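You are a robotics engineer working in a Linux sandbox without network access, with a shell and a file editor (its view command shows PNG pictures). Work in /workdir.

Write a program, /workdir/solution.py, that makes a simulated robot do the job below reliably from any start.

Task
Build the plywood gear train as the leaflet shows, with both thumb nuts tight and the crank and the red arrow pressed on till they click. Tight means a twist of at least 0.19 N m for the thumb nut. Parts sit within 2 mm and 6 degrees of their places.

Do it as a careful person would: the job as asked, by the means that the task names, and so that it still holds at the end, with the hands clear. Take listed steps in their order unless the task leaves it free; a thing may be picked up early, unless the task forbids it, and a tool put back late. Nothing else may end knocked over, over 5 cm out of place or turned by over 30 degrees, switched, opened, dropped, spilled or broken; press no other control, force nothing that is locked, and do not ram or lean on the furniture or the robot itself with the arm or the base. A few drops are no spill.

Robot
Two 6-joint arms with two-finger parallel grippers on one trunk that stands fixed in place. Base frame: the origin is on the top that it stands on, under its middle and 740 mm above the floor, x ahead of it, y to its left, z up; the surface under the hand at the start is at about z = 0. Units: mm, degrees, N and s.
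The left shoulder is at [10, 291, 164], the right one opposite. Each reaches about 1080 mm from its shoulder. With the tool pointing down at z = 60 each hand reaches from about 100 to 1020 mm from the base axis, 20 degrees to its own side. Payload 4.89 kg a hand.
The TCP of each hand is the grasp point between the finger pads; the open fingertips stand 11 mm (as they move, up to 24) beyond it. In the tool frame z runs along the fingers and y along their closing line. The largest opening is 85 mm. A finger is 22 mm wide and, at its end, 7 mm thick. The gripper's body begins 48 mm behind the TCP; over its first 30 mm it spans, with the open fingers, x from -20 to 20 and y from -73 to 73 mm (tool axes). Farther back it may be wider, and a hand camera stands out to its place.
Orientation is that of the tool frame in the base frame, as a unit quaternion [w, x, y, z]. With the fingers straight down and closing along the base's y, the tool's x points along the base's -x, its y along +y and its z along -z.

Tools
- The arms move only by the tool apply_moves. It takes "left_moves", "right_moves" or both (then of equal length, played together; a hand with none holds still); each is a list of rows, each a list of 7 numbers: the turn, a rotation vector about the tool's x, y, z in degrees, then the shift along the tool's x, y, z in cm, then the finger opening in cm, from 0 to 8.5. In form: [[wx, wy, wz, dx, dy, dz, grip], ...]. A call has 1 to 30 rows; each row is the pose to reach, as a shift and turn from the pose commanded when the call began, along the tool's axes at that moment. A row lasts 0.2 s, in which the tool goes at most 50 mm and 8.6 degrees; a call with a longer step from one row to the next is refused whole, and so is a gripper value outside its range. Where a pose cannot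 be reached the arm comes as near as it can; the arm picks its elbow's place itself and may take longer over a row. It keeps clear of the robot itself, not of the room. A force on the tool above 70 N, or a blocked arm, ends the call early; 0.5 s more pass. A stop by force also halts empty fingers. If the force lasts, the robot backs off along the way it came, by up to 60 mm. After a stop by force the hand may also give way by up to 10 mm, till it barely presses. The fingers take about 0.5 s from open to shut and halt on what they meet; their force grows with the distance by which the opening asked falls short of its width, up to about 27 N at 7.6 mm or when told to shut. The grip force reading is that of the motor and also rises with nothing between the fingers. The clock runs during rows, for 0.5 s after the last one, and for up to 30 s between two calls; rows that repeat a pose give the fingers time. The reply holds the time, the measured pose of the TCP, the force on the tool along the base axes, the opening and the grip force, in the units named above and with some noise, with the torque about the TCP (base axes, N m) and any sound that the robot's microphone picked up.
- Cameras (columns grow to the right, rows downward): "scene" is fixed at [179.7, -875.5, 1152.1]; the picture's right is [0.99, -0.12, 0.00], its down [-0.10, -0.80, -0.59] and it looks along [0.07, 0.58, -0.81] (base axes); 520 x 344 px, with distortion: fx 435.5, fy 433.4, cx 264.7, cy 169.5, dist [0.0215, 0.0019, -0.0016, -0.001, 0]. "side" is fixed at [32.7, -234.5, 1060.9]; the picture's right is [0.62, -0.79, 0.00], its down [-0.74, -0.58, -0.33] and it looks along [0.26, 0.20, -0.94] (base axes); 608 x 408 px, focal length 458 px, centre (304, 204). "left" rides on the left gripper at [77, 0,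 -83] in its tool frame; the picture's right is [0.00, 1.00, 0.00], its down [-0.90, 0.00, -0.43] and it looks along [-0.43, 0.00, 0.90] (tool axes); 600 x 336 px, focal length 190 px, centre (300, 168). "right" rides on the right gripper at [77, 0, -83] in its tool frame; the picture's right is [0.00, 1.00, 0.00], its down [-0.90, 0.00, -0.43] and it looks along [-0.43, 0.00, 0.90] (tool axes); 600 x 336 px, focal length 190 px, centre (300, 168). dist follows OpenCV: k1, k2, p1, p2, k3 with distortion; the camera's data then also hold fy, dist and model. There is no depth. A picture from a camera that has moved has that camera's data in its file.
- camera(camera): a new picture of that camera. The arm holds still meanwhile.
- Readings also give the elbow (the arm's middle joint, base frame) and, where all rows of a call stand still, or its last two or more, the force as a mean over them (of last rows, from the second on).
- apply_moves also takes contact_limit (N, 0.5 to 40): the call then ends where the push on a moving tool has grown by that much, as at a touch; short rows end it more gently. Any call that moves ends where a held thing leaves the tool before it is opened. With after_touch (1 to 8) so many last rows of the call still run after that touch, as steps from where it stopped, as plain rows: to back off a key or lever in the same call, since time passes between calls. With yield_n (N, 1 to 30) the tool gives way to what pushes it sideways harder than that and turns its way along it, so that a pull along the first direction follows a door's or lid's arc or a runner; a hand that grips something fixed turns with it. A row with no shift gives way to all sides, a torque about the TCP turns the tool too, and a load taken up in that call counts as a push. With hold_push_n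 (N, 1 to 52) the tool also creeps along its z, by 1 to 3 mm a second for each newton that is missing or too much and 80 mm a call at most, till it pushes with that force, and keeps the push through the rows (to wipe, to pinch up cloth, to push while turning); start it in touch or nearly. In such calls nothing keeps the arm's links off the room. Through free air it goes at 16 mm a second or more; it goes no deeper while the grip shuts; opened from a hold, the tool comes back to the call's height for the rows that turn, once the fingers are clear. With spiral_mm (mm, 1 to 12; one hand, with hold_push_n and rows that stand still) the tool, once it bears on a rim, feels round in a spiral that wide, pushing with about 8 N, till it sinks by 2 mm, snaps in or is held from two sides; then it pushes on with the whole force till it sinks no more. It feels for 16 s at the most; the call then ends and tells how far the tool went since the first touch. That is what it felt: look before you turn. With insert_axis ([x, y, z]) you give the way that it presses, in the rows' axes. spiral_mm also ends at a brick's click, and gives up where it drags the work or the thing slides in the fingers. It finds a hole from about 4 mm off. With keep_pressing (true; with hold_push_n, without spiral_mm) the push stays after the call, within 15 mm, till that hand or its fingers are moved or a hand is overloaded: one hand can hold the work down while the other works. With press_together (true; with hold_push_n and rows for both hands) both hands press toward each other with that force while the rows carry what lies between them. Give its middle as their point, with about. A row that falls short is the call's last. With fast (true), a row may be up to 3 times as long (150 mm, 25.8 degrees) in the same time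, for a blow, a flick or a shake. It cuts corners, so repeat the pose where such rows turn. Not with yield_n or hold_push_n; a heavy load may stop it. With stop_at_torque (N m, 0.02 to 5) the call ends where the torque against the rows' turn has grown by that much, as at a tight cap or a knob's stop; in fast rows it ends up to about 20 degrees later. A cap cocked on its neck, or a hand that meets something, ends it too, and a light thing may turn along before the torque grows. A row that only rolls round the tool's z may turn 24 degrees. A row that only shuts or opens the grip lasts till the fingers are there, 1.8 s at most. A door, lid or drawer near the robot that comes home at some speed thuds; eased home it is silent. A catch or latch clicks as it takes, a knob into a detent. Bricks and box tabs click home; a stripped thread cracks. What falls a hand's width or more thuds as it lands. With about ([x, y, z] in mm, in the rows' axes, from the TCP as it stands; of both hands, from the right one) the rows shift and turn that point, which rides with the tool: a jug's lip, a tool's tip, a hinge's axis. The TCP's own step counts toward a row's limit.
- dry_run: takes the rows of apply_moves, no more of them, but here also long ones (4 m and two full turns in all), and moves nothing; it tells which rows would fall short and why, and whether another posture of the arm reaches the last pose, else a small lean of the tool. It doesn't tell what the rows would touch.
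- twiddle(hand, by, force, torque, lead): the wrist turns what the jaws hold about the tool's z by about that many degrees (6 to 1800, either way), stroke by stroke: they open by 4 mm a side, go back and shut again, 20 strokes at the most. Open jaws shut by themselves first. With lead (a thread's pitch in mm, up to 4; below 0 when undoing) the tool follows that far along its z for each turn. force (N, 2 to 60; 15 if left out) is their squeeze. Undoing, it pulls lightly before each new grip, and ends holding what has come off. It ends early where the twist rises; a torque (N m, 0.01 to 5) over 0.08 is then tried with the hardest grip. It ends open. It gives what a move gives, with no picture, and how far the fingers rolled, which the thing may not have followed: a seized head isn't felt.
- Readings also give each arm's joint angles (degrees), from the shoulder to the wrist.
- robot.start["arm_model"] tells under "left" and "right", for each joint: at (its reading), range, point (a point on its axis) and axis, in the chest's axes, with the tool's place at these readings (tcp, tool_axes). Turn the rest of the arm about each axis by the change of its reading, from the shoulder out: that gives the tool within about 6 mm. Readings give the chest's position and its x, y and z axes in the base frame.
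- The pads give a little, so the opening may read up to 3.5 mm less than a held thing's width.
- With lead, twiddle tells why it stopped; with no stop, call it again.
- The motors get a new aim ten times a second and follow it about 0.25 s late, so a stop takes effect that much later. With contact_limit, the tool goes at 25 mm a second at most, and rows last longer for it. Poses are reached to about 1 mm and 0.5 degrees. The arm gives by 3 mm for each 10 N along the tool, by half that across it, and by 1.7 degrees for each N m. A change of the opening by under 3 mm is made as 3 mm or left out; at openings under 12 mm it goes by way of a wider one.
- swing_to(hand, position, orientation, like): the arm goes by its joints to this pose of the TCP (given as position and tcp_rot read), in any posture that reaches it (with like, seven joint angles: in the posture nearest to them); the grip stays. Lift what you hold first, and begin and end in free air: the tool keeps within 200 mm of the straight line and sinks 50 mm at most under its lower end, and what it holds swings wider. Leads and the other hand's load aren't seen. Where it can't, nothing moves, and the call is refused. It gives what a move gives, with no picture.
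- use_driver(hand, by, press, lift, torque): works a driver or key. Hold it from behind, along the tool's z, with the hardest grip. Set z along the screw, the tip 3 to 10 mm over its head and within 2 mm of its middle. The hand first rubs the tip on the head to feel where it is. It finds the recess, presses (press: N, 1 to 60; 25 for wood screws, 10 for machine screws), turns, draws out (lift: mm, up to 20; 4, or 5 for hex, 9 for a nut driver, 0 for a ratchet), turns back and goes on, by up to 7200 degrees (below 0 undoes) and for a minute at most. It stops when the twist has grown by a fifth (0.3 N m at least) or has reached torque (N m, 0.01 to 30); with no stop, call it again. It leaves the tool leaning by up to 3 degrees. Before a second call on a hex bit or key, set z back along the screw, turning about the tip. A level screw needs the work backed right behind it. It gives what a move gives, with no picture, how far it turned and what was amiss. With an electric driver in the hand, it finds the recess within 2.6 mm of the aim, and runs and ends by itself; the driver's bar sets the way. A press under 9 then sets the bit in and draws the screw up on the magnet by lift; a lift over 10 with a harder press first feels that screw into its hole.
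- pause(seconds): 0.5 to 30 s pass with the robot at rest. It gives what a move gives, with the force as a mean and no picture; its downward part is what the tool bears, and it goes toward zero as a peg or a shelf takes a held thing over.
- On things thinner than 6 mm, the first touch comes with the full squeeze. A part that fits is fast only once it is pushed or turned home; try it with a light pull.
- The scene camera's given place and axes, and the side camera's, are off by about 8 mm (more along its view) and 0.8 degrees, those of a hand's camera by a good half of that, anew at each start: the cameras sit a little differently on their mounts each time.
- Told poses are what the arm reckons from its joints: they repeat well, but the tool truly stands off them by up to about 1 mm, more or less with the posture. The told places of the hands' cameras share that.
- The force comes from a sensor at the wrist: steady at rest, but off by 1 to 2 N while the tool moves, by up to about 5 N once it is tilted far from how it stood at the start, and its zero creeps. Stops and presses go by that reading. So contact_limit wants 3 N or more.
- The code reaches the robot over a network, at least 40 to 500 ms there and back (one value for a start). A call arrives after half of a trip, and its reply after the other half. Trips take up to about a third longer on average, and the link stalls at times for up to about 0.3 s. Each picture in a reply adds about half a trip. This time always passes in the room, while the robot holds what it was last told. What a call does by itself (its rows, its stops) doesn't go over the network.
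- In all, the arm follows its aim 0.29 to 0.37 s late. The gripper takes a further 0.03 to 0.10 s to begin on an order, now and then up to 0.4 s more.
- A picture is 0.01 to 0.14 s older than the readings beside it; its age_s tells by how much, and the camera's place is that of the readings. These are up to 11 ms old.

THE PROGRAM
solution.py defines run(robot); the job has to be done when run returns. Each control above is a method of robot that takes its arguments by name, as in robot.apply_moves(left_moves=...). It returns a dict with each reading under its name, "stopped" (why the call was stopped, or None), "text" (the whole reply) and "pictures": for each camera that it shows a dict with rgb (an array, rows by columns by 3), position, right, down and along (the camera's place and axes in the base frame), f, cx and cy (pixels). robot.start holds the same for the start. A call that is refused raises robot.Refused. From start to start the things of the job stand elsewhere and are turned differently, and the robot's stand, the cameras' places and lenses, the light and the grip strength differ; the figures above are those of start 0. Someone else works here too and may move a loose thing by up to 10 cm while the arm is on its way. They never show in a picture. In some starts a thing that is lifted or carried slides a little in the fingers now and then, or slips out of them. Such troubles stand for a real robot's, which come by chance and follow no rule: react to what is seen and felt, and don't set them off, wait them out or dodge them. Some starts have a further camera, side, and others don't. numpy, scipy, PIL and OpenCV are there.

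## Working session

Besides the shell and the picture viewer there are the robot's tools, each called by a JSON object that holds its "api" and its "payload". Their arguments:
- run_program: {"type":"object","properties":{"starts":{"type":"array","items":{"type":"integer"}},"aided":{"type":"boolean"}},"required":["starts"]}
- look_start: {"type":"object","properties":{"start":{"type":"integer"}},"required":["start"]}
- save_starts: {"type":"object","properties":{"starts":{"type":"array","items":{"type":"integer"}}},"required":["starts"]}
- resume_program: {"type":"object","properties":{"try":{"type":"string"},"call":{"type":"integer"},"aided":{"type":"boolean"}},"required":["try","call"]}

Start 0 reads:
clock: 0.0
left_position: [554.1, 85.1, 312.6]
left_tcp_rot: [0.0, 0.002, 1.0, 0.0]
left_force: [0.1, 0.4, -0.2]
left_wrist_torque: [-0.06, 0.01, 0.0]
left_width: 85.2
left_finger_force: 0.0
left_joint angles: [21.2, 12.3, 0.0, 81.3, 93.7, 90.0, 21.0]
left_elbow: [142.0, 381.0, 579.0]
right_position: [476.8, -389.0, 280.7]
right_tcp_rot: [0.0, -0.001, 1.0, -0.002]
right_force: [0.1, 0.0, 0.1]
right_wrist_torque: [-0.01, 0.03, 0.0]
right_width: 85.2
right_finger_force: 0.1
right_joint angles: [-14.4, -12.5, 0.0, 110.8, 98.3, 90.2, -14.4]
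right_elbow: [-26.9, -390.0, 579.0]
chest position: [-0.1, 0.1, 164.0]
chest axes: [[1.0, 0.0004, 0.0], [-0.0004, 1.0, 0.0], [0.0, 0.0, 1.0]]
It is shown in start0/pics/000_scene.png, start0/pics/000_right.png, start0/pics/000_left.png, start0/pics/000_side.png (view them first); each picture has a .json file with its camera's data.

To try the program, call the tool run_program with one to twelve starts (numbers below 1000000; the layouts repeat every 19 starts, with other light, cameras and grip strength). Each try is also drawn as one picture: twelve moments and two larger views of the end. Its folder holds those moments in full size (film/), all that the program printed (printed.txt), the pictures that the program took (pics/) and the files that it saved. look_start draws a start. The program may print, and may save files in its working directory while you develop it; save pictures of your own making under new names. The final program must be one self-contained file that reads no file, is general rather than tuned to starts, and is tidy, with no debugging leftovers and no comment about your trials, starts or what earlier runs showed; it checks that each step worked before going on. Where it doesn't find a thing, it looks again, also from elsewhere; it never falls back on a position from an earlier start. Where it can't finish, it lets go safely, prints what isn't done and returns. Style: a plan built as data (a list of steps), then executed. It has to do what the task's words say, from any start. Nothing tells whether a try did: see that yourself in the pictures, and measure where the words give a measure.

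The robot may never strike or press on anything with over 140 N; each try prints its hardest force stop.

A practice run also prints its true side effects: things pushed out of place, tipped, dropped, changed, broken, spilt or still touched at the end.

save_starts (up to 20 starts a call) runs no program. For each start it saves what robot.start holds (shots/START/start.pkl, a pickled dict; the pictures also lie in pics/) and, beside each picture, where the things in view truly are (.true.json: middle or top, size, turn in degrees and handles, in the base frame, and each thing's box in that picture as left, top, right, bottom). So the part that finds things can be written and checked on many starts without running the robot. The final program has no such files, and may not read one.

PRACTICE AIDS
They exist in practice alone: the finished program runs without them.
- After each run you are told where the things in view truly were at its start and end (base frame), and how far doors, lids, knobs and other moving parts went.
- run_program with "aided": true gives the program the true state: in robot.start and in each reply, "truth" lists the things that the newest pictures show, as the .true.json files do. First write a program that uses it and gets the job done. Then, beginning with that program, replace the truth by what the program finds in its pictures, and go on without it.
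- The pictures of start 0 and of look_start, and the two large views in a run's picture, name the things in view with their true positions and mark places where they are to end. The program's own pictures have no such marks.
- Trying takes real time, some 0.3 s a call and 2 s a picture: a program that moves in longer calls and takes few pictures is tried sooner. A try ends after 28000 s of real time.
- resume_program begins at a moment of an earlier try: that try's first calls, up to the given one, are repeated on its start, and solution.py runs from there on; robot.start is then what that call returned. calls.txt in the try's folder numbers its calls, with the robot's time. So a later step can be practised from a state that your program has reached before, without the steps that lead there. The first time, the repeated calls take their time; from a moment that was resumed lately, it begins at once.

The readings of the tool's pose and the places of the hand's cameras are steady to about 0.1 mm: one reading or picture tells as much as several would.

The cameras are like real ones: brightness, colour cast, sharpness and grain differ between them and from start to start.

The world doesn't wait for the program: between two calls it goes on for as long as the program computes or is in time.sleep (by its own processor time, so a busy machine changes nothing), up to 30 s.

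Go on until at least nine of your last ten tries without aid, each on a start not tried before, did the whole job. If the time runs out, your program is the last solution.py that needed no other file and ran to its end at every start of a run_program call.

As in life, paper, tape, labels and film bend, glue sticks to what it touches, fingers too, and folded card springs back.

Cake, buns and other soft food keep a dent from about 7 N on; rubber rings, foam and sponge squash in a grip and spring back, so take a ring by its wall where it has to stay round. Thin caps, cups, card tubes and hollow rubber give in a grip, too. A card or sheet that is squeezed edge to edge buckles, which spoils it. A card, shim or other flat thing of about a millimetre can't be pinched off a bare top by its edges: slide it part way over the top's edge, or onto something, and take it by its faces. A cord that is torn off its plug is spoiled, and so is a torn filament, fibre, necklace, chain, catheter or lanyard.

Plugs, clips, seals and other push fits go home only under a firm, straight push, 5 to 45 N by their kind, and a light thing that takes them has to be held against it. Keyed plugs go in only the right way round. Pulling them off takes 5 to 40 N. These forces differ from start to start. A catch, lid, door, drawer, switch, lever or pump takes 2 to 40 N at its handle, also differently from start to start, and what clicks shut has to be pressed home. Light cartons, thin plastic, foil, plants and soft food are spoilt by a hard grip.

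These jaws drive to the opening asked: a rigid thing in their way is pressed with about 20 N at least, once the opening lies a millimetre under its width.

```bash
cd /workdir; ls -laR . | head -60; cat start0/pics/*.json; nproc; free -g; python3 -c "import cv2, scipy, numpy; print(cv2.__version__, scipy.__version__, numpy.__version__)"; python3 --version; pip list 2>/dev/null
```

```text
.:
total 16
drwxr-xr-x  4 agent agent 4096 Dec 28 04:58 .
drwxr-xr-x 22 root  root  4096 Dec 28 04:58 ..
drwxr-xr-x  2 agent agent 4096 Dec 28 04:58 pics
drwxr-xr-x  3 agent agent 4096 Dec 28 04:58 start0

./pics:
total 8
drwxr-xr-x 2 agent agent 4096 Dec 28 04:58 .
drwxr-xr-x 4 agent agent 4096 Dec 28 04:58 ..

./start0:
total 12
drwxr-xr-x 3 agent agent 4096 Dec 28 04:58 .
drwxr-xr-x 4 agent agent 4096 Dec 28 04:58 ..
drwxr-xr-x 2 agent agent 4096 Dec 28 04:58 pics

./start0/pics:
total 1252
drwxr-xr-x 2 agent agent   4096 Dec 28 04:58 .
drwxr-xr-x 3 agent agent   4096 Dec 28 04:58 ..
-rw-r--r-- 1 agent agent    193 Jan  1  1970 000_left.json
-rw-r--r-- 1 agent agent 262381 Jan  1  1970 000_left.png
-rw-r--r-- 1 agent agent    195 Jan  1  1970 000_right.json
-rw-r--r-- 1 agent agent 275365 Jan  1  1970 000_right.png
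-rw-r--r-- 1 agent agent    274 Jan  1  1970 000_scene.json
-rw-r--r-- 1 agent agent 272511 Jan  1  1970 000_scene.png
-rw-r--r-- 1 agent agent    196 Jan  1  1970 000_side.json
-rw-r--r-- 1 agent agent 434416 Jan  1  1970 000_side.png
{"position": [477.4, 85.7, 395.9], "right": [0.0014, 1.0, -0.0013], "down": [0.9025, -0.0007, 0.4305], "along": [0.4305, -0.0018, -0.9025], "f": 189.7, "cx": 300.0, "cy": 168.0, "age_s": 0.049}{"position": [398.7, -388.9, 362.9], "right": [-0.0027, 1.0, -0.0048], "down": [0.9024, 0.0045, 0.4308], "along": [0.4309, -0.0031, -0.9024], "f": 189.7, "cx": 300.0, "cy": 168.0, "age_s": 0.035}{"position": [179.7, -875.5, 1152.1], "right": [0.9924, -0.1232, 0.0], "down": [-0.0996, -0.8027, -0.588], "along": [0.0724, 0.5836, -0.8088], "f": 435.5, "cx": 264.7, "cy": 169.5, "fy": 433.4, "dist": [0.0215, 0.0019, -0.0016, -0.001, 0], "model": "radial", "age_s": 0.046}{"position": [32.7, -234.5, 1060.9], "right": [0.6168, -0.7871, 0.0], "down": [-0.7429, -0.5822, -0.3302], "along": [0.2599, 0.2037, -0.9439], "f": 458.3, "cx": 304.0, "cy": 204.0, "age_s": 0.051}2
               total        used        free      shared  buff/cache   available
Mem:               3           0           3           0           0           3
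Swap:              0           0           0
4.12.0 1.16.1 2.3.5
Python 3.13.15
```

View /workdir/start0/pics/000_scene.png

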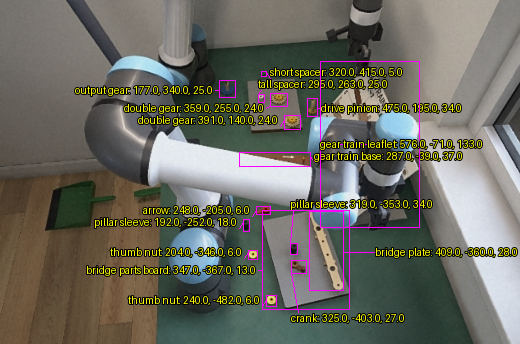

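View /workdir/start0/pics/000_right.png

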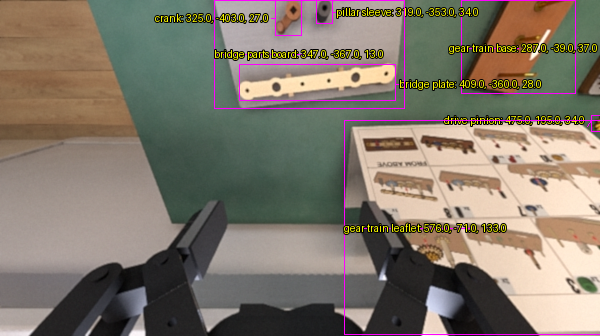

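View /workdir/start0/pics/000_left.png

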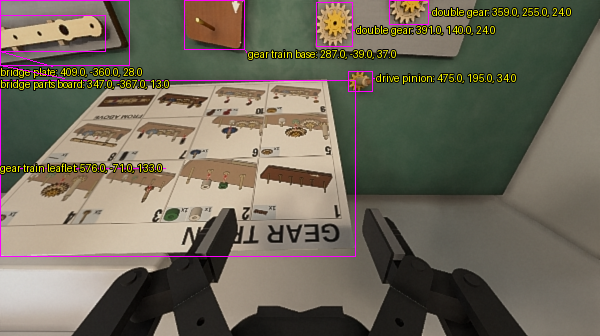

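View /workdir/start0/pics/000_side.png

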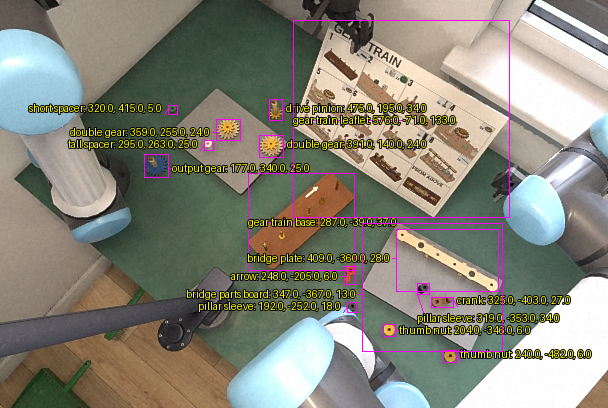

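{"api": "save_starts", "payload": {"starts": [0,1,2,3,4,5,6,7,8,9,10,11,12,13,14,15,16,17,18]}}

```text
shots/0: start.pkl, pics/000_scene.true.json, pics/000_right.true.json, pics/000_left.true.json, pics/000_side.true.json
shots/1: start.pkl, pics/000_scene.true.json, pics/000_right.true.json, pics/000_left.true.json, pics/000_side.true.json
shots/2: start.pkl, pics/000_scene.true.json, pics/000_right.true.json, pics/000_left.true.json, pics/000_side.true.json
shots/3: start.pkl, pics/000_scene.true.json, pics/000_right.true.json, pics/000_left.true.json, pics/000_side.true.json
shots/4: start.pkl, pics/000_scene.true.json, pics/000_right.true.json, pics/000_left.true.json, pics/000_side.true.json
shots/5: start.pkl, pics/000_scene.true.json, pics/000_right.true.json, pics/000_left.true.json, pics/000_side.true.json
shots/6: start.pkl, pics/000_scene.true.json, pics/000_right.true.json, pics/000_left.true.json, pics/000_side.true.json
shots/7: start.pkl, pics/000_scene.true.json, pics/000_right.true.json, pics/000_left.true.json, pics/000_side.true.json
shots/8: start.pkl, pics/000_scene.true.json, pics/000_right.true.json, pics/000_left.true.json, pics/000_side.true.json
shots/9: start.pkl, pics/000_scene.true.json, pics/000_right.true.json, pics/000_left.true.json, pics/000_side.true.json
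shots/10: start.pkl, pics/000_scene.true.json, pics/000_right.true.json, pics/000_left.true.json, pics/000_side.true.json
shots/11: start.pkl, pics/000_scene.true.json, pics/000_right.true.json, pics/000_left.true.json, pics/000_side.true.json
shots/12: start.pkl, pics/000_scene.true.json, pics/000_right.true.json, pics/000_left.true.json, pics/000_side.true.json
shots/13: start.pkl, pics/000_scene.true.json, pics/000_right.true.json, pics/000_left.true.json, pics/000_side.true.json
shots/14: start.pkl, pics/000_scene.true.json, pics/000_right.true.json, pics/000_left.true.json, pics/000_side.true.json
shots/15: start.pkl, pics/000_scene.true.json, pics/000_right.true.json, pics/000_left.true.json, pics/000_side.true.json
shots/16: start.pkl, pics/000_scene.true.json, pics/000_right.true.json, pics/000_left.true.json, pics/000_side.true.json
shots/17: start.pkl, pics/000_scene.true.json, pics/000_right.true.json, pics/000_left.true.json, pics/000_side.true.json
shots/18: start.pkl, pics/000_scene.true.json, pics/000_right.true.json, pics/000_left.true.json, pics/000_side.true.json
```

```bash
cd /workdir; ls -R shots/0; cat shots/0/pics/000_side.true.json | python3 -m json.tool --compact; python3 -c "
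import pickle
s=pickle.load(open('shots/0/start.pkl','rb'))
for k,v in s.items():
    if k=='pictures':
        for c,p in v.items(): print(c,{a:(b if a!='rgb' else b.shape) for a,b in p.items()})
    else: print(k,repr(v))
"
```

```text
shots/0:
pics
start.pkl

shots/0/pics:
000_left.json
000_left.png
000_left.true.json
000_right.json
000_right.png
000_right.true.json
000_scene.json
000_scene.png
000_scene.true.json
000_side.json
000_side.png
000_side.true.json
{"time_s":0.0,"things":[{"name":"gear train base","centre":[287.0,-39.0,37.0],"size":[266.0,90.0,74.0],"yaw":170.0,"tilt":0,"foot_top_z":[0.0,74.0],"box":[248,173,354,270]},{"name":"drive pinion","centre":[475.0,195.0,34.0],"size":[35.0,34.0,69.0],"yaw":13.0,"tilt":0,"foot_top_z":[0.0,69.0],"box":[269,99,282,120]},{"name":"double gear","centre":[359.0,255.0,24.0],"size":[59.0,59.0,15.0],"yaw":-25.0,"tilt":0,"foot_top_z":[16.0,31.0],"box":[216,119,240,140]},{"name":"double gear","centre":[391.0,140.0,24.0],"size":[59.0,59.0,15.0],"yaw":80.0,"tilt":0,"foot_top_z":[16.0,31.0],"box":[259,135,283,157]},{"name":"output gear","centre":[177.0,340.0,25.0],"size":[59.0,59.0,51.0],"yaw":-135.0,"tilt":0,"foot_top_z":[0.0,51.0],"box":[144,154,168,177]},{"name":"short spacer","centre":[320.0,415.0,5.0],"size":[20.0,20.0,9.0],"yaw":49.0,"tilt":0,"foot_top_z":[0.0,9.0],"box":[168,105,177,114]},{"name":"tall spacer","centre":[295.0,263.0,25.0],"size":[20.0,20.0,18.0],"yaw":-92.0,"tilt":0,"foot_top_z":[16.0,34.0],"box":[204,140,213,150]},{"name":"pillar sleeve","centre":[192.0,-252.0,18.0],"size":[18.0,18.0,36.0],"yaw":-161.0,"tilt":0,"foot_top_z":[0.0,36.0],"box":[347,302,357,312]},{"name":"pillar sleeve","centre":[319.0,-353.0,34.0],"size":[18.0,18.0,36.0],"yaw":39.0,"tilt":0,"foot_top_z":[16.0,52.0],"box":[417,283,429,294]},{"name":"bridge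 plate","centre":[409.0,-360.0,28.0],"size":[252.0,28.0,6.0],"yaw":-83.0,"tilt":0,"foot_top_z":[25.0,31.0],"box":[396,229,498,291]},{"name":"thumb nut","centre":[204.0,-346.0,6.0],"size":[26.0,26.0,12.0],"yaw":-174.0,"tilt":0,"foot_top_z":[0.0,12.0],"box":[383,324,395,336]},{"name":"thumb nut","centre":[240.0,-482.0,6.0],"size":[26.0,26.0,12.0],"yaw":131.0,"tilt":180,"foot_top_z":[0.0,12.0],"box":[443,350,456,362]},{"name":"crank","centre":[325.0,-403.0,27.0],"size":[22.0,46.0,22.0],"yaw":46.0,"tilt":0,"foot_top_z":[16.0,38.0],"box":[431,297,453,307]},{"name":"arrow","centre":[248.0,-205.0,6.0],"size":[22.0,44.0,12.0],"yaw":107.0,"tilt":180,"foot_top_z":[0.0,12.0],"box":[344,266,355,284]},{"name":"gear train leaflet","centre":[576.0,-71.0,133.0],"size":[420.0,193.0,265.0],"yaw":-88.0,"tilt":0,"foot_top_z":[0.0,265.0],"box":[293,20,509,217]},{"name":"bridge parts board","centre":[347.0,-367.0,13.0],"size":[270.0,180.0,25.0],"yaw":-83.0,"tilt":0,"foot_top_z":[0.0,25.0],"box":[362,223,502,351]}]}
stopped None
text 'clock: 0.0\nleft_position: [554.1, 85.1, 312.6]\nleft_tcp_rot: [0.0, 0.002, 1.0, 0.0]\nleft_force: [0.1, 0.4, -0.2]\nleft_wrist_torque: [-0.06, 0.01, 0.0]\nleft_width: 85.2\nleft_finger_force: 0.0\nleft_joint angles: [21.2, 12.3, 0.0, 81.3, 93.7, 90.0, 21.0]\nleft_elbow: [142.0, 381.0, 579.0]\nright_position: [476.8, -389.0, 280.7]\nright_tcp_rot: [0.0, -0.001, 1.0, -0.002]\nright_force: [0.1, 0.0, 0.1]\nright_wrist_torque: [-0.01, 0.03, 0.0]\nright_width: 85.2\nright_finger_force: 0.1\nright_joint angles: [-14.4, -12.5, 0.0, 110.8, 98.3, 90.2, -14.4]\nright_elbow: [-26.9, -390.0, 579.0]\nchest position: [-0.1, 0.1, 164.0]\nchest axes: [[1.0, 0.0004, 0.0], [-0.0004, 1.0, 0.0], [0.0, 0.0, 1.0]]'
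clock 0.0
left_position [554.1, 85.1, 312.6]
left_tcp_rot [0.0, 0.002, 1.0, 0.0]
left_force [0.1, 0.4, -0.2]
left_wrist_torque [-0.06, 0.01, 0.0]
left_width 85.2
left_finger_force 0.0
left_joint angles [21.2, 12.3, 0.0, 81.3, 93.7, 90.0, 21.0]
left_elbow [142.0, 381.0, 579.0]
right_position [476.8, -389.0, 280.7]
right_tcp_rot [0.0, -0.001, 1.0, -0.002]
right_force [0.1, 0.0, 0.1]
right_wrist_torque [-0.01, 0.03, 0.0]
right_width 85.2
right_finger_force 0.1
right_joint angles [-14.4, -12.5, 0.0, 110.8, 98.3, 90.2, -14.4]
right_elbow [-26.9, -390.0, 579.0]
chest position [-0.1, 0.1, 164.0]
chest axes [[1.0, 0.0004, 0.0], [-0.0004, 1.0, 0.0], [0.0, 0.0, 1.0]]
scene {'position': array([ 179.7, -875.5, 1152.1]), 'right': array([ 0.9924, -0.1232,  0.    ]), 'down': array([-0.0996, -0.8027, -0.588 ]), 'along': array([ 0.0724,  0.5836, -0.8088]), 'f': 435.5, 'cx': 264.7, 'cy': 169.5, 'fy': 433.4, 'dist': array([ 0.0215,  0.0019, -0.0016, -0.001 ,  0.    ]), 'model': 'radial', 'age_s': 0.046, 'rgb': (344, 520, 3)}
right {'position': array([ 398.7, -388.9,  362.9]), 'right': array([-0.0027,  1.    , -0.0048]), 'down': array([0.9024, 0.0045, 0.4308]), 'along': array([ 0.4309, -0.0031, -0.9024]), 'f': 189.7, 'cx': 300.0, 'cy': 168.0, 'age_s': 0.035, 'rgb': (336, 600, 3)}
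left {'position': array([477.4,  85.7, 395.9]), 'right': array([ 0.0014,  1.    , -0.0013]), 'down': array([ 9.025e-01, -7.000e-04,  4.305e-01]), 'along': array([ 0.4305, -0.0018, -0.9025]), 'f': 189.7, 'cx': 300.0, 'cy': 168.0, 'age_s': 0.049, 'rgb': (336, 600, 3)}
side {'position': array([  32.7, -234.5, 1060.9]), 'right': array([ 0.6168, -0.7871,  0.    ]), 'down': array([-0.7429, -0.5822, -0.3302]), 'along': array([ 0.2599,  0.2037, -0.9439]), 'f': 458.3, 'cx': 304.0, 'cy': 204.0, 'age_s': 0.051, 'rgb': (408, 608, 3)}
arm_model {'left': {'at': [21.16, 12.29, 0.01, 81.34, 93.65, 90.0, 20.97], 'range': [[-170.0, 170.0], [-95.0, 112.0], [0.0, 0.0], [2.0, 164.0], [-66.0, 273.0], [-170.0, 170.0], [-175.0, 175.0]], 'point': [[60.0, 420.0, 0.0], [10.2, 291.3, 0.0], [10.2, 291.3, 0.0], [141.8, 380.8, 415.3], [506.7, 239.6, 390.5], [460.8, 121.1, 390.5], [554.1, 85.0, 290.5]], 'axis': [[0.0, 0.0, -1.0], [0.361, 0.9326, 0.0], [0.0, 0.0, 0.0], [0.361, 0.9326, 0.0], [-0.361, -0.9326, 0.0], [0.9326, -0.361, 0.0003], [-0.0003, 0.0001, 1.0]], 'slides': [False, False, False, False, False, False, False], 'tcp': [554.1, 85.0, 148.4], 'tool_axes': [[-1.0, 0.0034, -0.0003], [0.0034, 1.0, -0.0001], [0.0003, -0.0001, -1.0]]}, 'right': {'at': [-14.38, -12.54, 0.0, 110.8, 98.33, 90.16, -14.43], 'range': [[-170.0, 170.0], [-95.0, 112.0], [0.0, 0.0], [2.0, 164.0], [-66.0, 273.0], [-170.0, 170.0], [-175.0, 175.0]], 'point': [[60.0, -420.0, 0.0], [94.3, -286.3, 0.0], [94.3, -286.3, 0.0], [-27.6, -390.3, 414.9], [348.2, -486.6, 358.6], [379.7, -363.6, 358.6], [476.6, -388.7, 258.7]], 'axis': [[0.0, 0.0, 1.0], [0.2483, 0.9687, 0.0], [0.0, 0.0, 0.0], [0.2483, 0.9687, 0.0], [-0.2483, -0.9687, 0.0], [-0.9687, 0.2483, -0.0013], [0.0005, -0.0031, -1.0]], 'slides': [False, False, False, False, False, False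, False], 'tcp': [476.7, -389.2, 116.7], 'tool_axes': [[-1.0, -0.0009, -0.0005], [-0.0009, 1.0, -0.0031], [0.0005, -0.0031, -1.0]]}}
```

```bash
cd /workdir; mkdir -p dev; cat > dev/truths.py <<'E'
import json,glob,pickle
def truth(s):
    things=[]
    for f in glob.glob(f'/workdir/shots/{s}/pics/*.true.json'):
        for t in json.load(open(f))['things']:
            if not any(t['name']==u['name'] and t['centre']==u['centre'] for u in things): things.append(t)
    return sorted(things,key=lambda t:t['name'])
if __name__=='__main__':
  for s in range(19):
    st=pickle.load(open(f'/workdir/shots/{s}/start.pkl','rb'))
    print('==',s,st['left_position'],st['right_position'],st['chest position'],list(st['pictures']))
    for t in truth(s): print('  ',t['name'],t['centre'],t['size'],t['yaw'],t['tilt'],t['foot_top_z'], {k:v for k,v in t.items() if k not in('name','centre','size','yaw','tilt','foot_top_z','box')} or '')
E
python3 dev/truths.py | sed 's/\.0//g'
```

```text
== 0 [554.1, 85.1, 312.6] [476.8, -389, 280.7] [-0.1, 0.1, 164] ['scene', 'right', 'left', 'side']
   arrow [248, -205, 6] [22, 44, 12] 107 180 [0, 12] 
   bridge parts board [347, -367, 13] [270, 180, 25] -83 0 [0, 25] 
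   bridge plate [409, -360, 28] [252, 28, 6] -83 0 [25, 31] 
   crank [325, -403, 27] [22, 46, 22] 46 0 [16, 38] 
   double gear [359, 255, 24] [59, 59, 15] -25 0 [16, 31] 
   double gear [391, 140, 24] [59, 59, 15] 80 0 [16, 31] 
   drive pinion [475, 195, 34] [35, 34, 69] 13 0 [0, 69] 
   gear train base [287, -39, 37] [266, 90, 74] 170 0 [0, 74] 
   gear train leaflet [576, -71, 133] [420, 193, 265] -88 0 [0, 265] 
   output gear [177, 340, 25] [59, 59, 51] -135 0 [0, 51] 
   pillar sleeve [192, -252, 18] [18, 18, 36] -161 0 [0, 36] 
   pillar sleeve [319, -353, 34] [18, 18, 36] 39 0 [16, 52] 
   short spacer [320, 415, 5] [20, 20, 9] 49 0 [0, 9] 
   tall spacer [295, 263, 25] [20, 20, 18] -92 0 [16, 34] 
   thumb nut [204, -346, 6] [26, 26, 12] -174 0 [0, 12] 
   thumb nut [240, -482, 6] [26, 26, 12] 131 180 [0, 12] 
== 1 [513.1, 229.5, 270.2] [684, -307.3, 270.4] [0, 0, 164] ['scene', 'right', 'left', 'side']
   arrow [274, -430, 6] [22, 44, 12] 12 0 [0, 12] 
   bridge plate [382, -255, 28] [252, 28, 6] -90 0 [25, 31] 
   crank [290, -291, 27] [22, 46, 22] -60 0 [16, 38] 
   double gear [362, 341, 24] [59, 59, 15] -78 0 [16, 31] 
   double gear [208, 252, 17] [59, 59, 15] 71 20 [-3, 37] 
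   drive pinion [472, 361, 34] [35, 34, 69] 169 0 [0, 69] 
   gear parts board [318, 332, 8] [250, 180, 16] -91 0 [0, 16] 
   gear train base [308, 38, 37] [266, 90, 74] -87 0 [0, 74] 
   gear train leaflet [604, 50, 133] [420, 193, 265] -90 0 [0, 265] 
   output gear [422, 196, 34] [59, 59, 51] 43 22 [-2, 71] 
   pillar sleeve [205, 125, 18] [18, 18, 36] -34 0 [0, 36] 
   pillar sleeve [313, -234, 34] [18, 18, 36] -85 0 [16, 52] 
   short spacer [229, 519, 5] [20, 20, 9] -45 0 [0, 9] 
   tall spacer [272, 355, 25] [20, 20, 18] -91 0 [16, 34] 
   thumb nut [221, -47, 6] [26, 26, 12] -6 0 [0, 12] 
   thumb nut [441, -108, 6] [26, 26, 12] 115 0 [0, 12] 
== 2 [489.2, 274.9, 336.8] [593.9, -164.7, 276.1] [-0.1, -0.1, 164.1] ['scene', 'right', 'left', 'side']
   arrow [224, -408, 6] [22, 44, 12] -89 0 [0, 12] 
   bridge parts board [284, -250, 13] [270, 180, 25] -87 0 [0, 25] 
   bridge plate [346, -247, 28] [252, 28, 6] -87 0 [25, 31] 
   crank [240, -210, 27] [22, 46, 22] -133 0 [16, 38] 
   double gear [315, 345, 24] [59, 59, 15] -78 0 [16, 31] 
   double gear [400, 311, 8] [59, 59, 15] 18 0 [0, 15] 
   drive pinion [145, 263, 34] [35, 34, 69] 88 0 [0, 69] 
   gear parts board [271, 336, 8] [250, 180, 16] -91 0 [0, 16] 
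   gear train base [231, 34, 37] [266, 90, 74] 176 0 [0, 74] 
   gear train leaflet [563, 1, 133] [420, 193, 265] -91 0 [0, 265] 
   output gear [327, 530, 25] [59, 59, 51] -24 0 [0, 51] 
   pillar sleeve [137, -79, 18] [18, 18, 36] -24 0 [0, 36] 
   pillar sleeve [295, -237, 34] [18, 18, 36] -167 0 [16, 52] 
   tall spacer [252, 367, 25] [20, 20, 18] -138 0 [16, 34] 
   thumb nut [357, -76, 6] [26, 26, 12] 39 0 [0, 12] 
   thumb nut [232, -101, 6] [26, 26, 12] -169 0 [0, 12] 
== 3 [622.2, 303.6, 341.1] [522.3, -204.9, 283.5] [0.2, -0, 164] ['scene', 'right', 'left', 'side']
   arrow [207, -64, 6] [22, 44, 12] -120 0 [0, 12] 
   bridge parts board [320, -255, 13] [270, 180, 25] -90 0 [0, 25] 
   bridge plate [382, -255, 28] [252, 28, 6] -90 0 [25, 31] 
   crank [284, -241, 27] [22, 46, 22] 147 0 [16, 38] 
   double gear [365, 359, 24] [59, 59, 15] -76 0 [16, 31] 
   double gear [167, 161, 8] [59, 59, 15] -113 0 [0, 15] 
   drive pinion [297, 432, 50] [35, 34, 69] -77 0 [16, 85] 
   gear train base [312, 42, 37] [266, 90, 74] -91 0 [0, 74] 
   gear train leaflet [594, 25, 133] [420, 193, 265] -89 0 [0, 265] 
   output gear [216, 302, 36] [59, 59, 51] 1 29 [0, 72] 
   pillar sleeve [441, -333, 18] [18, 18, 36] 20 0 [0, 36] 
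   pillar sleeve [336, -243, 34] [18, 18, 36] -123 0 [16, 52] 
   tall spacer [275, 369, 25] [20, 20, 18] -89 0 [16, 34] 
   thumb nut [197, -157, 6] [26, 26, 12] -62 0 [0, 12] 
   thumb nut [187, -312, 6] [26, 26, 12] 51 0 [0, 12] 
== 4 [490, 402.9, 280.2] [473.2, -35, 295.7] [-0.2, 0.1, 163.9] ['scene', 'right', 'left', 'side']
   arrow [206, -59, 6] [22, 44, 12] 163 0 [0, 12] 
   bridge plate [368, -152, 28] [252, 28, 6] -91 0 [25, 31] 
   crank [291, -163, 27] [22, 46, 22] -103 0 [16, 38] 
   double gear [355, 445, 24] [59, 59, 15] -74 0 [16, 31] 
   double gear [221, 175, 8] [59, 59, 15] -43 0 [0, 15] 
   drive pinion [445, 550, 34] [35, 34, 69] -106 0 [0, 69] 
   gear parts board [312, 433, 8] [250, 180, 16] -87 0 [0, 16] 
   gear train base [327, 146, 37] [266, 90, 74] -92 0 [0, 74] 
   gear train leaflet [589, 197, 133] [420, 193, 265] -94 0 [0, 265] 
   output gear [224, 547, 41] [59, 59, 51] 128 0 [16, 67] 
   pillar sleeve [426, -81, 18] [18, 18, 36] -149 0 [0, 36] 
   pillar sleeve [290, -97, 34] [18, 18, 36] 27 0 [16, 52] 
   short spacer [311, 519, 21] [20, 20, 9] 174 0 [16, 25] 
   tall spacer [290, 469, 25] [20, 20, 18] -49 0 [16, 34] 
   thumb nut [322, -327, 6] [26, 26, 12] -65 0 [0, 12] 
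   thumb nut [200, -172, 6] [26, 26, 12] 50 0 [0, 12] 
== 5 [551.7, 477.3, 312] [548.1, -120.8, 322.3] [-0.1, 0.2, 163.9] ['scene', 'right', 'left', 'side']
   arrow [250, -122, 22] [22, 44, 12] 27 0 [16, 28] 
   bridge plate [390, -181, 28] [252, 28, 6] -92 0 [25, 31] 
   crank [297, -214, 27] [22, 46, 22] -62 0 [16, 38] 
   double gear [370, 404, 24] [59, 59, 15] 135 0 [16, 31] 
   double gear [197, 46, 8] [59, 59, 15] -176 0 [0, 15] 
   drive pinion [412, 645, 11] [35, 34, 69] 2 101 [-12, 34] 
   gear parts board [326, 453, 8] [250, 180, 16] -89 0 [0, 16] 
   gear train base [274, 168, 37] [266, 90, 74] 178 0 [0, 74] 
   gear train leaflet [598, 115, 133] [420, 193, 265] -90 0 [0, 265] 
   output gear [219, 280, 25] [59, 59, 51] 0 0 [0, 51] 
   pillar sleeve [195, -55, 18] [18, 18, 36] 145 0 [0, 36] 
   pillar sleeve [315, -141, 34] [18, 18, 36] -168 0 [16, 52] 
   short spacer [481, 464, 5] [20, 20, 9] -89 0 [0, 9] 
   tall spacer [282, 415, 25] [20, 20, 18] 93 0 [16, 34] 
   thumb nut [291, 17, 6] [26, 26, 12] -115 0 [0, 12] 
   thumb nut [395, 32, 6] [26, 26, 12] 175 0 [0, 12] 
== 6 [607.8, 205.5, 249.3] [582.6, -415.5, 327.8] [-0, 0.1, 164.1] ['scene', 'right', 'left', 'side']
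   arrow [163, -157, 6] [22, 44, 12] -155 0 [0, 12] 
   bridge plate [359, -380, 28] [252, 28, 6] -88 0 [25, 31] 
   crank [294, -389, 27] [22, 46, 22] -88 0 [16, 38] 
   double gear [361, 249, 24] [59, 59, 15] -79 0 [16, 31] 
   double gear [465, 253, 8] [59, 59, 15] 20 0 [0, 15] 
   drive pinion [361, 422, 11] [35, 34, 69] 1 101 [-12, 34] 
   gear parts board [316, 241, 8] [250, 180, 16] -92 0 [0, 16] 
   gear train base [275, -51, 37] [266, 90, 74] -81 0 [0, 74] 
   gear train leaflet [618, -100, 133] [420, 193, 265] -90 0 [0, 265] 
   output gear [427, 149, 34] [59, 59, 51] -84 21 [-2, 70] 
   pillar sleeve [167, 62, 18] [18, 18, 36] 119 0 [0, 36] 
   pillar sleeve [297, -331, 34] [18, 18, 36] -88 0 [16, 52] 
   short spacer [243, 356, 21] [20, 20, 9] -72 0 [16, 25] 
   tall spacer [296, 290, 25] [20, 20, 18] -154 0 [16, 34] 
   thumb nut [250, -536, 6] [26, 26, 12] -86 0 [0, 12] 
   thumb nut [166, -253, 6] [26, 26, 12] 64 0 [0, 12] 
== 7 [553.3, 91.2, 260.8] [383.4, -689.3, 327.3] [0, -0, 164.2] ['scene', 'right', 'left', 'side']
   arrow [148, -348, 6] [22, 44, 12] -161 0 [0, 12] 
   bridge plate [332, -305, 28] [252, 28, 6] -90 0 [25, 31] 
   crank [234, -320, 27] [22, 46, 22] 179 0 [16, 38] 
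   double gear [305, 341, 24] [59, 59, 15] 14 0 [16, 31] 
   double gear [172, -63, 8] [59, 59, 15] 125 0 [0, 15] 
   drive pinion [187, 475, 34] [35, 34, 69] -76 0 [0, 69] 
   gear parts board [270, 290, 8] [250, 180, 16] -90 0 [0, 16] 
   gear train base [292, 3, 37] [266, 90, 74] -84 0 [0, 74] 
   gear train leaflet [561, -45, 133] [420, 193, 265] -90 0 [0, 265] 
   output gear [160, 363, 35] [59, 59, 51] 28 24 [-4, 74] 
   pillar sleeve [149, -298, 18] [18, 18, 36] -29 0 [0, 36] 
   pillar sleeve [288, -276, 34] [18, 18, 36] 45 0 [16, 52] 
   short spacer [129, 297, 5] [20, 20, 9] -76 0 [0, 9] 
   tall spacer [243, 339, 25] [20, 20, 18] 49 0 [16, 34] 
   thumb nut [391, -186, 6] [26, 26, 12] 52 0 [0, 12] 
   thumb nut [239, -430, 22] [26, 26, 12] -173 0 [16, 28] 
== 8 [549.5, 113.7, 337.1] [620.7, -340.8, 327.8] [0.1, 0.1, 163.9] ['scene', 'right', 'left', 'side']
   arrow [299, -501, 6] [22, 44, 12] 55 0 [0, 12] 
   bridge plate [404, -355, 28] [252, 28, 6] -96 0 [25, 31] 
   crank [308, -381, 27] [22, 46, 22] -66 0 [16, 38] 
   double gear [367, 217, 24] [59, 59, 15] -4 0 [16, 31] 
   double gear [177, 278, 8] [59, 59, 15] 61 0 [0, 15] 
   drive pinion [386, 360, 50] [35, 34, 69] -77 0 [16, 85] 
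   gear parts board [320, 240, 8] [250, 180, 16] -90 0 [0, 16] 
   gear train base [330, -49, 37] [266, 90, 74] -45 0 [0, 74] 
   gear train leaflet [574, -10, 133] [420, 193, 265] -91 0 [0, 265] 
   output gear [180, 135, 25] [59, 59, 51] -31 0 [0, 51] 
   pillar sleeve [171, -259, 18] [18, 18, 36] 120 0 [0, 36] 
   pillar sleeve [307, -331, 34] [18, 18, 36] 137 0 [16, 52] 
   short spacer [210, 385, 5] [20, 20, 9] -171 0 [0, 9] 
   tall spacer [291, 264, 25] [20, 20, 18] 134 0 [16, 34] 
   thumb nut [267, -217, 22] [26, 26, 12] 41 0 [16, 28] 
   thumb nut [475, -369, 6] [26, 26, 12] -3 0 [0, 12] 
== 9 [550.7, 318.5, 253.3] [581.7, -197.2, 261.3] [0, 0.1, 164] ['scene', 'right', 'left', 'side']
   arrow [172, -90, 6] [22, 44, 12] 88 0 [0, 12] 
   bridge plate [382, -255, 28] [252, 28, 6] -90 0 [25, 31] 
   crank [290, -291, 27] [22, 46, 22] -60 0 [16, 38] 
   double gear [364, 350, 24] [59, 59, 15] -77 0 [16, 31] 
   double gear [174, 185, 8] [59, 59, 15] -52 0 [0, 15] 
   drive pinion [277, 507, 34] [35, 34, 69] -142 0 [0, 69] 
   gear parts board [320, 340, 8] [250, 180, 16] -90 0 [0, 16] 
   gear train base [314, 50, 37] [266, 90, 74] 76 0 [0, 74] 
   gear train leaflet [608, 17, 133] [420, 193, 265] -90 0 [0, 265] 
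   output gear [197, 415, 33] [59, 59, 51] -161 17 [-2, 67] 
   pillar sleeve [442, -191, 18] [18, 18, 36] -38 0 [0, 36] 
   pillar sleeve [322, -203, 34] [18, 18, 36] -90 0 [16, 52] 
   short spacer [394, 280, 21] [20, 20, 9] 55 0 [16, 25] 
   tall spacer [300, 371, 25] [20, 20, 18] 155 0 [16, 34] 
   thumb nut [261, -424, 6] [26, 26, 12] 79 0 [0, 12] 
   thumb nut [198, -206, 6] [26, 26, 12] 91 180 [0, 12] 
== 10 [579, 304.1, 315] [545.2, -132.1, 293.3] [-0.1, -0, 164.1] ['scene', 'right', 'left', 'side']
   arrow [277, -181, 22] [22, 44, 12] 106 0 [16, 28] 
   bridge parts board [330, -271, 13] [270, 180, 25] -89 0 [0, 25] 
   bridge plate [392, -270, 28] [252, 28, 6] -89 0 [25, 31] 
   crank [300, -307, 27] [22, 46, 22] -59 0 [16, 38] 
   double gear [355, 390, 24] [59, 59, 15] -108 0 [16, 31] 
   double gear [168, 274, 8] [59, 59, 15] -83 0 [0, 15] 
   drive pinion [334, 235, 50] [35, 34, 69] 69 0 [16, 85] 
   gear train base [295, 71, 37] [266, 90, 74] 33 0 [0, 74] 
   gear train leaflet [585, 99, 133] [420, 193, 265] -85 0 [0, 265] 
   output gear [415, 252, 41] [59, 59, 51] -64 0 [16, 67] 
   pillar sleeve [337, -389, 34] [18, 18, 36] 17 0 [16, 52] 
   pillar sleeve [288, -227, 34] [18, 18, 36] -83 0 [16, 52] 
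   short spacer [196, 411, 5] [20, 20, 9] 129 0 [0, 9] 
   tall spacer [311, 325, 25] [20, 20, 18] -127 0 [16, 34] 
   thumb nut [198, -139, 6] [26, 26, 12] 92 0 [0, 12] 
   thumb nut [370, -86, 6] [26, 26, 12] 36 0 [0, 12] 
== 11 [590.5, 551.3, 248.5] [474.7, -5.8, 294.6] [0.1, 0, 163.9] ['scene', 'right', 'left', 'side']
   arrow [153, -221, 6] [22, 44, 12] -151 0 [0, 12] 
   bridge parts board [270, -255, 13] [270, 180, 25] -90 0 [0, 25] 
   bridge plate [332, -255, 28] [252, 28, 6] -90 0 [25, 31] 
   crank [246, -231, 27] [22, 46, 22] -160 0 [16, 38] 
   double gear [319, 384, 24] [59, 59, 15] -79 0 [16, 31] 
   double gear [315, 521, 17] [59, 59, 15] -118 19 [-3, 36] 
   drive pinion [413, 375, 34] [35, 34, 69] 12 0 [0, 69] 
   gear train base [268, 55, 37] [266, 90, 74] -168 0 [0, 74] 
   gear train leaflet [523, 86, 133] [420, 193, 265] -90 0 [0, 265] 
   output gear [388, 303, 33] [59, 59, 51] 87 19 [0, 67] 
   pillar sleeve [364, -77, 18] [18, 18, 36] -53 0 [0, 36] 
   pillar sleeve [295, -269, 34] [18, 18, 36] -170 0 [16, 52] 
   short spacer [326, 192, 5] [20, 20, 9] -10 0 [0, 9] 
   tall spacer [229, 400, 25] [20, 20, 18] -92 0 [16, 34] 
   thumb nut [396, -307, 6] [26, 26, 12] 40 0 [0, 12] 
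   thumb nut [410, -208, 6] [26, 26, 12] 75 0 [0, 12] 
== 12 [544.1, 134, 279.9] [656.5, -276.3, 286.1] [-0, 0.1, 163.9] ['scene', 'right', 'left', 'side']
   arrow [440, -204, 6] [22, 44, 12] 118 0 [0, 12] 
   bridge plate [374, -380, 28] [252, 28, 6] -92 0 [25, 31] 
   crank [277, -365, 27] [22, 46, 22] 18 0 [16, 38] 
   double gear [354, 194, 24] [59, 59, 15] -6 0 [16, 31] 
   double gear [232, 387, 17] [59, 59, 15] -113 19 [-3, 37] 
   drive pinion [382, 398, 34] [35, 34, 69] -96 0 [0, 69] 
   gear parts board [302, 247, 8] [250, 180, 16] -85 0 [0, 16] 
   gear train base [321, -31, 37] [266, 90, 74] -154 0 [0, 74] 
   gear train leaflet [602, -36, 133] [420, 193, 265] -85 0 [0, 265] 
   output gear [258, 170, 41] [59, 59, 51] -78 0 [16, 67] 
   pillar sleeve [431, -357, 18] [18, 18, 36] 148 0 [0, 36] 
   pillar sleeve [334, -377, 34] [18, 18, 36] 76 0 [16, 52] 
   short spacer [404, 270, 5] [20, 20, 9] 23 0 [0, 9] 
   tall spacer [298, 275, 25] [20, 20, 18] 8 0 [16, 34] 
   thumb nut [211, -426, 12] [26, 26, 12] 62 62 [-7, 31] 
   thumb nut [220, -185, 6] [26, 26, 12] -50 0 [0, 12] 
== 13 [508.2, 430.8, 285.7] [556.1, -75.7, 315.9] [-0, -0.1, 164] ['scene', 'right', 'left', 'side']
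   arrow [414, -10, 6] [22, 44, 12] -80 0 [0, 12] 
   bridge plate [372, -194, 28] [252, 28, 6] -87 0 [25, 31] 
   crank [282, -236, 27] [22, 46, 22] -57 0 [16, 38] 
   double gear [364, 400, 24] [59, 59, 15] -77 0 [16, 31] 
   double gear [351, 558, 8] [59, 59, 15] 98 0 [0, 15] 
   drive pinion [438, 544, 34] [35, 34, 69] -117 0 [0, 69] 
   gear parts board [320, 390, 8] [250, 180, 16] -90 0 [0, 16] 
   gear train base [320, 95, 37] [266, 90, 74] -90 0 [0, 74] 
   gear train leaflet [581, 140, 133] [420, 193, 265] -89 0 [0, 265] 
   output gear [210, 215, 25] [59, 59, 51] -138 0 [0, 51] 
   pillar sleeve [250, -189, 34] [18, 18, 36] 131 0 [16, 52] 
   pillar sleeve [309, -146, 34] [18, 18, 36] -87 0 [16, 52] 
   short spacer [397, 297, 21] [20, 20, 9] 27 0 [16, 25] 
   tall spacer [275, 387, 25] [20, 20, 18] -88 0 [16, 34] 
   thumb nut [283, -390, 6] [26, 26, 12] -24 0 [0, 12] 
   thumb nut [183, -160, 6] [26, 26, 12] -156 180 [0, 12] 
== 14 [558.2, 53.4, 250.9] [605.7, -447.6, 306.9] [0.1, -0.1, 164] ['scene', 'right', 'left', 'side']
   arrow [243, -441, 22] [22, 44, 12] 103 0 [16, 28] 
   bridge plate [368, -323, 28] [252, 28, 6] -92 0 [25, 31] 
   crank [274, -355, 27] [22, 46, 22] -62 0 [16, 38] 
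   double gear [308, 198, 24] [59, 59, 15] 85 0 [16, 31] 
   double gear [186, 55, 8] [59, 59, 15] 53 0 [0, 15] 
   drive pinion [478, 236, 34] [35, 34, 69] 170 0 [0, 69] 
   gear parts board [308, 259, 8] [250, 180, 16] -73 0 [0, 16] 
   gear train base [281, -86, 37] [266, 90, 74] -6 0 [0, 74] 
   gear train leaflet [601, -94, 133] [420, 193, 265] -91 0 [0, 265] 
   output gear [153, 324, 25] [59, 59, 51] 159 0 [0, 51] 
   pillar sleeve [448, -435, 18] [18, 18, 36] -55 0 [0, 36] 
   pillar sleeve [325, -316, 34] [18, 18, 36] 6 0 [16, 52] 
   short spacer [222, 242, 21] [20, 20, 9] 112 0 [16, 25] 
   tall spacer [272, 286, 25] [20, 20, 18] -161 0 [16, 34] 
   thumb nut [445, -267, 6] [26, 26, 12] -138 0 [0, 12] 
   thumb nut [190, -242, 6] [26, 26, 12] 148 180 [0, 12] 
== 15 [197.9, 658.4, 318.8] [474.7, -0.7, 260.1] [-0.1, -0, 164] ['scene', 'right', 'left', 'side']
   arrow [432, -100, 6] [22, 44, 12] 46 0 [0, 12] 
   bridge parts board [315, -160, 13] [270, 180, 25] -92 0 [0, 25] 
   bridge plate [377, -162, 28] [252, 28, 6] -92 0 [25, 31] 
   crank [318, -204, 27] [22, 46, 22] -58 0 [16, 38] 
   double gear [364, 450, 24] [59, 59, 15] -77 0 [16, 31] 
   double gear [180, 290, 8] [59, 59, 15] 85 0 [0, 15] 
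   drive pinion [155, 544, 11] [35, 34, 69] -88 101 [-19, 41] 
   gear train base [311, 139, 37] [266, 90, 74] -97 0 [0, 74] 
   gear train leaflet [603, 127, 133] [420, 193, 265] -94 0 [0, 265] 
   output gear [305, 349, 41] [59, 59, 51] 33 0 [16, 67] 
   pillar sleeve [452, -228, 18] [18, 18, 36] -74 0 [0, 36] 
   pillar sleeve [318, -108, 34] [18, 18, 36] -92 0 [16, 52] 
   short spacer [357, 583, 5] [20, 20, 9] -24 0 [0, 9] 
   tall spacer [297, 467, 25] [20, 20, 18] -124 0 [16, 34] 
   thumb nut [318, -67, 22] [26, 26, 12] 167 0 [16, 28] 
   thumb nut [215, -165, 11] [26, 26, 12] 112 45 [-6, 28] 
== 16 [563.5, 391.4, 343.6] [545, -132, 279.5] [-0.2, 0, 164] ['scene', 'right', 'left', 'side']
   arrow [307, -143, 22] [22, 44, 12] -156 0 [16, 28] 
   bridge parts board [299, -269, 13] [270, 180, 25] -90 0 [0, 25] 
   bridge plate [361, -269, 28] [252, 28, 6] -90 0 [25, 31] 
   crank [296, -280, 27] [22, 46, 22] -83 0 [16, 38] 
   double gear [346, 356, 24] [59, 59, 15] -81 0 [16, 31] 
   double gear [180, 364, 8] [59, 59, 15] 55 0 [0, 15] 
   drive pinion [250, 165, 34] [35, 34, 69] -178 0 [0, 69] 
   gear train base [324, 62, 37] [266, 90, 74] -2 0 [0, 74] 
   gear train leaflet [612, 96, 133] [420, 193, 265] -90 0 [0, 265] 
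   output gear [380, 245, 41] [59, 59, 51] -161 0 [16, 67] 
   pillar sleeve [370, -50, 18] [18, 18, 36] 12 0 [0, 36] 
   pillar sleeve [315, -241, 34] [18, 18, 36] -59 0 [16, 52] 
   short spacer [465, 427, 5] [20, 20, 9] -157 0 [0, 9] 
   tall spacer [274, 365, 25] [20, 20, 18] 180 0 [16, 34] 
   thumb nut [172, -120, 6] [26, 26, 12] 4 0 [0, 12] 
   thumb nut [431, -238, 6] [26, 26, 12] 5 0 [0, 12] 
== 17 [535.9, 164.7, 328.6] [592.2, -339.5, 350.5] [0, 0.1, 164] ['scene', 'right', 'left', 'side']
   arrow [193, -392, 6] [22, 44, 12] 27 0 [0, 12] 
   bridge parts board [347, -320, 13] [270, 180, 25] -82 0 [0, 25] 
   bridge plate [408, -311, 28] [252, 28, 6] -82 0 [25, 31] 
   crank [322, -360, 27] [22, 46, 22] -52 0 [16, 38] 
   double gear [364, 300, 24] [59, 59, 15] -77 0 [16, 31] 
   double gear [201, 301, 15] [59, 59, 15] -75 16 [-2, 33] 
   drive pinion [465, 244, 34] [35, 34, 69] 26 0 [0, 69] 
   gear parts board [320, 290, 8] [250, 180, 16] -90 0 [0, 16] 
   gear train base [322, -9, 37] [266, 90, 74] -99 0 [0, 74] 
   gear train leaflet [595, -20, 133] [420, 193, 265] -96 0 [0, 265] 
   output gear [407, 176, 41] [59, 59, 51] 2 0 [16, 67] 
   pillar sleeve [421, -155, 18] [18, 18, 36] -84 0 [0, 36] 
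   pillar sleeve [324, -284, 34] [18, 18, 36] -147 0 [16, 52] 
   tall spacer [274, 312, 25] [20, 20, 18] -90 0 [16, 34] 
   thumb nut [340, -429, 22] [26, 26, 12] 1 0 [16, 28] 
   thumb nut [230, -343, 6] [26, 26, 12] -37 180 [0, 12] 
== 18 [640.1, 97.4, 261.6] [643.1, -387.4, 331.2] [0.1, 0.1, 163.9] ['scene', 'right', 'left', 'side']
   arrow [289, -553, 6] [22, 44, 12] -15 0 [0, 12] 
   bridge plate [398, -352, 28] [252, 28, 6] -87 0 [25, 31] 
   crank [331, -354, 27] [22, 46, 22] 104 0 [16, 38] 
   double gear [364, 250, 24] [59, 59, 15] -77 0 [16, 31] 
   double gear [235, 144, 24] [59, 59, 15] 111 0 [16, 31] 
   drive pinion [461, 188, 34] [35, 34, 69] -166 0 [0, 69] 
   gear parts board [320, 240, 8] [250, 180, 16] -90 0 [0, 16] 
   gear train base [287, -57, 37] [266, 90, 74] 67 0 [0, 74] 
   gear train leaflet [614, -39, 133] [420, 193, 265] -90 0 [0, 265] 
   output gear [368, 160, 41] [59, 59, 51] -90 0 [16, 67] 
   pillar sleeve [467, -356, 18] [18, 18, 36] -105 0 [0, 36] 
   pillar sleeve [336, -303, 34] [18, 18, 36] -87 0 [16, 52] 
   short spacer [433, 107, 5] [20, 20, 9] -31 0 [0, 9] 
   tall spacer [273, 292, 25] [20, 20, 18] 105 0 [16, 34] 
   thumb nut [183, -270, 6] [26, 26, 12] -165 0 [0, 12] 
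   thumb nut [208, -391, 6] [26, 26, 12] -168 0 [0, 12] 
```

{"api": "look_start", "payload": {"start": 5}}

```text
clock: 0.0
left_position: [551.7, 477.3, 312.0]
left_tcp_rot: [0.0, 0.0, 1.0, 0.0]
left_force: [0.2, 0.0, 0.2]
left_wrist_torque: [-0.01, 0.03, 0.0]
left_width: 85.3
left_finger_force: 0.1
left_joint angles: [-22.4, -1.9, 0.0, 96.9, 95.0, 90.0, -22.3]
left_elbow: [50.0, 407.9, 588.9]
right_position: [548.1, -120.8, 322.3]
right_tcp_rot: [0.0, 0.0, 1.0, 0.0]
right_force: [-0.1, 0.0, 0.1]
right_wrist_torque: [-0.01, -0.02, 0.0]
right_width: 85.3
right_finger_force: 0.1
right_joint angles: [18.0, 8.8, 0.0, 84.1, 92.9, 90.0, 18.0]
right_elbow: [119.9, -392.9, 584.0]
chest position: [-0.1, 0.2, 163.9]
chest axes: [[1.0, 0.0, 0.0], [0.0, 1.0, 0.0], [0.0, 0.0, 1.0]]
pictures: runs/002_start5/pics/000_scene.png, runs/002_start5/pics/000_right.png, runs/002_start5/pics/000_left.png, runs/002_start5/pics/000_side.png
```

```bash
cd /workdir; cat > dev/up.py <<'E'
import sys,cv2
# up.py in out scale [x0 y0 x1 y1] [rot180]
a=sys.argv
im=cv2.imread(a[1]); s=float(a[3])
if len(a)>=8:
    x0,y0,x1,y1=map(int,a[4:8]); im=im[y0:y1,x0:x1]
if a[-1]=='r': im=im[::-1,::-1]
cv2.imwrite(a[2],cv2.resize(im,None,fx=s,fy=s,interpolation=cv2.INTER_CUBIC))
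E
mkdir -p v; python3 dev/up.py shots/0/pics/000_left.png v/a.png 3.5 0 70 380 270 r; python3 dev/up.py shots/0/pics/000_side.png v/b.png 3 130 10 530 380
```

```text
(no output)
```

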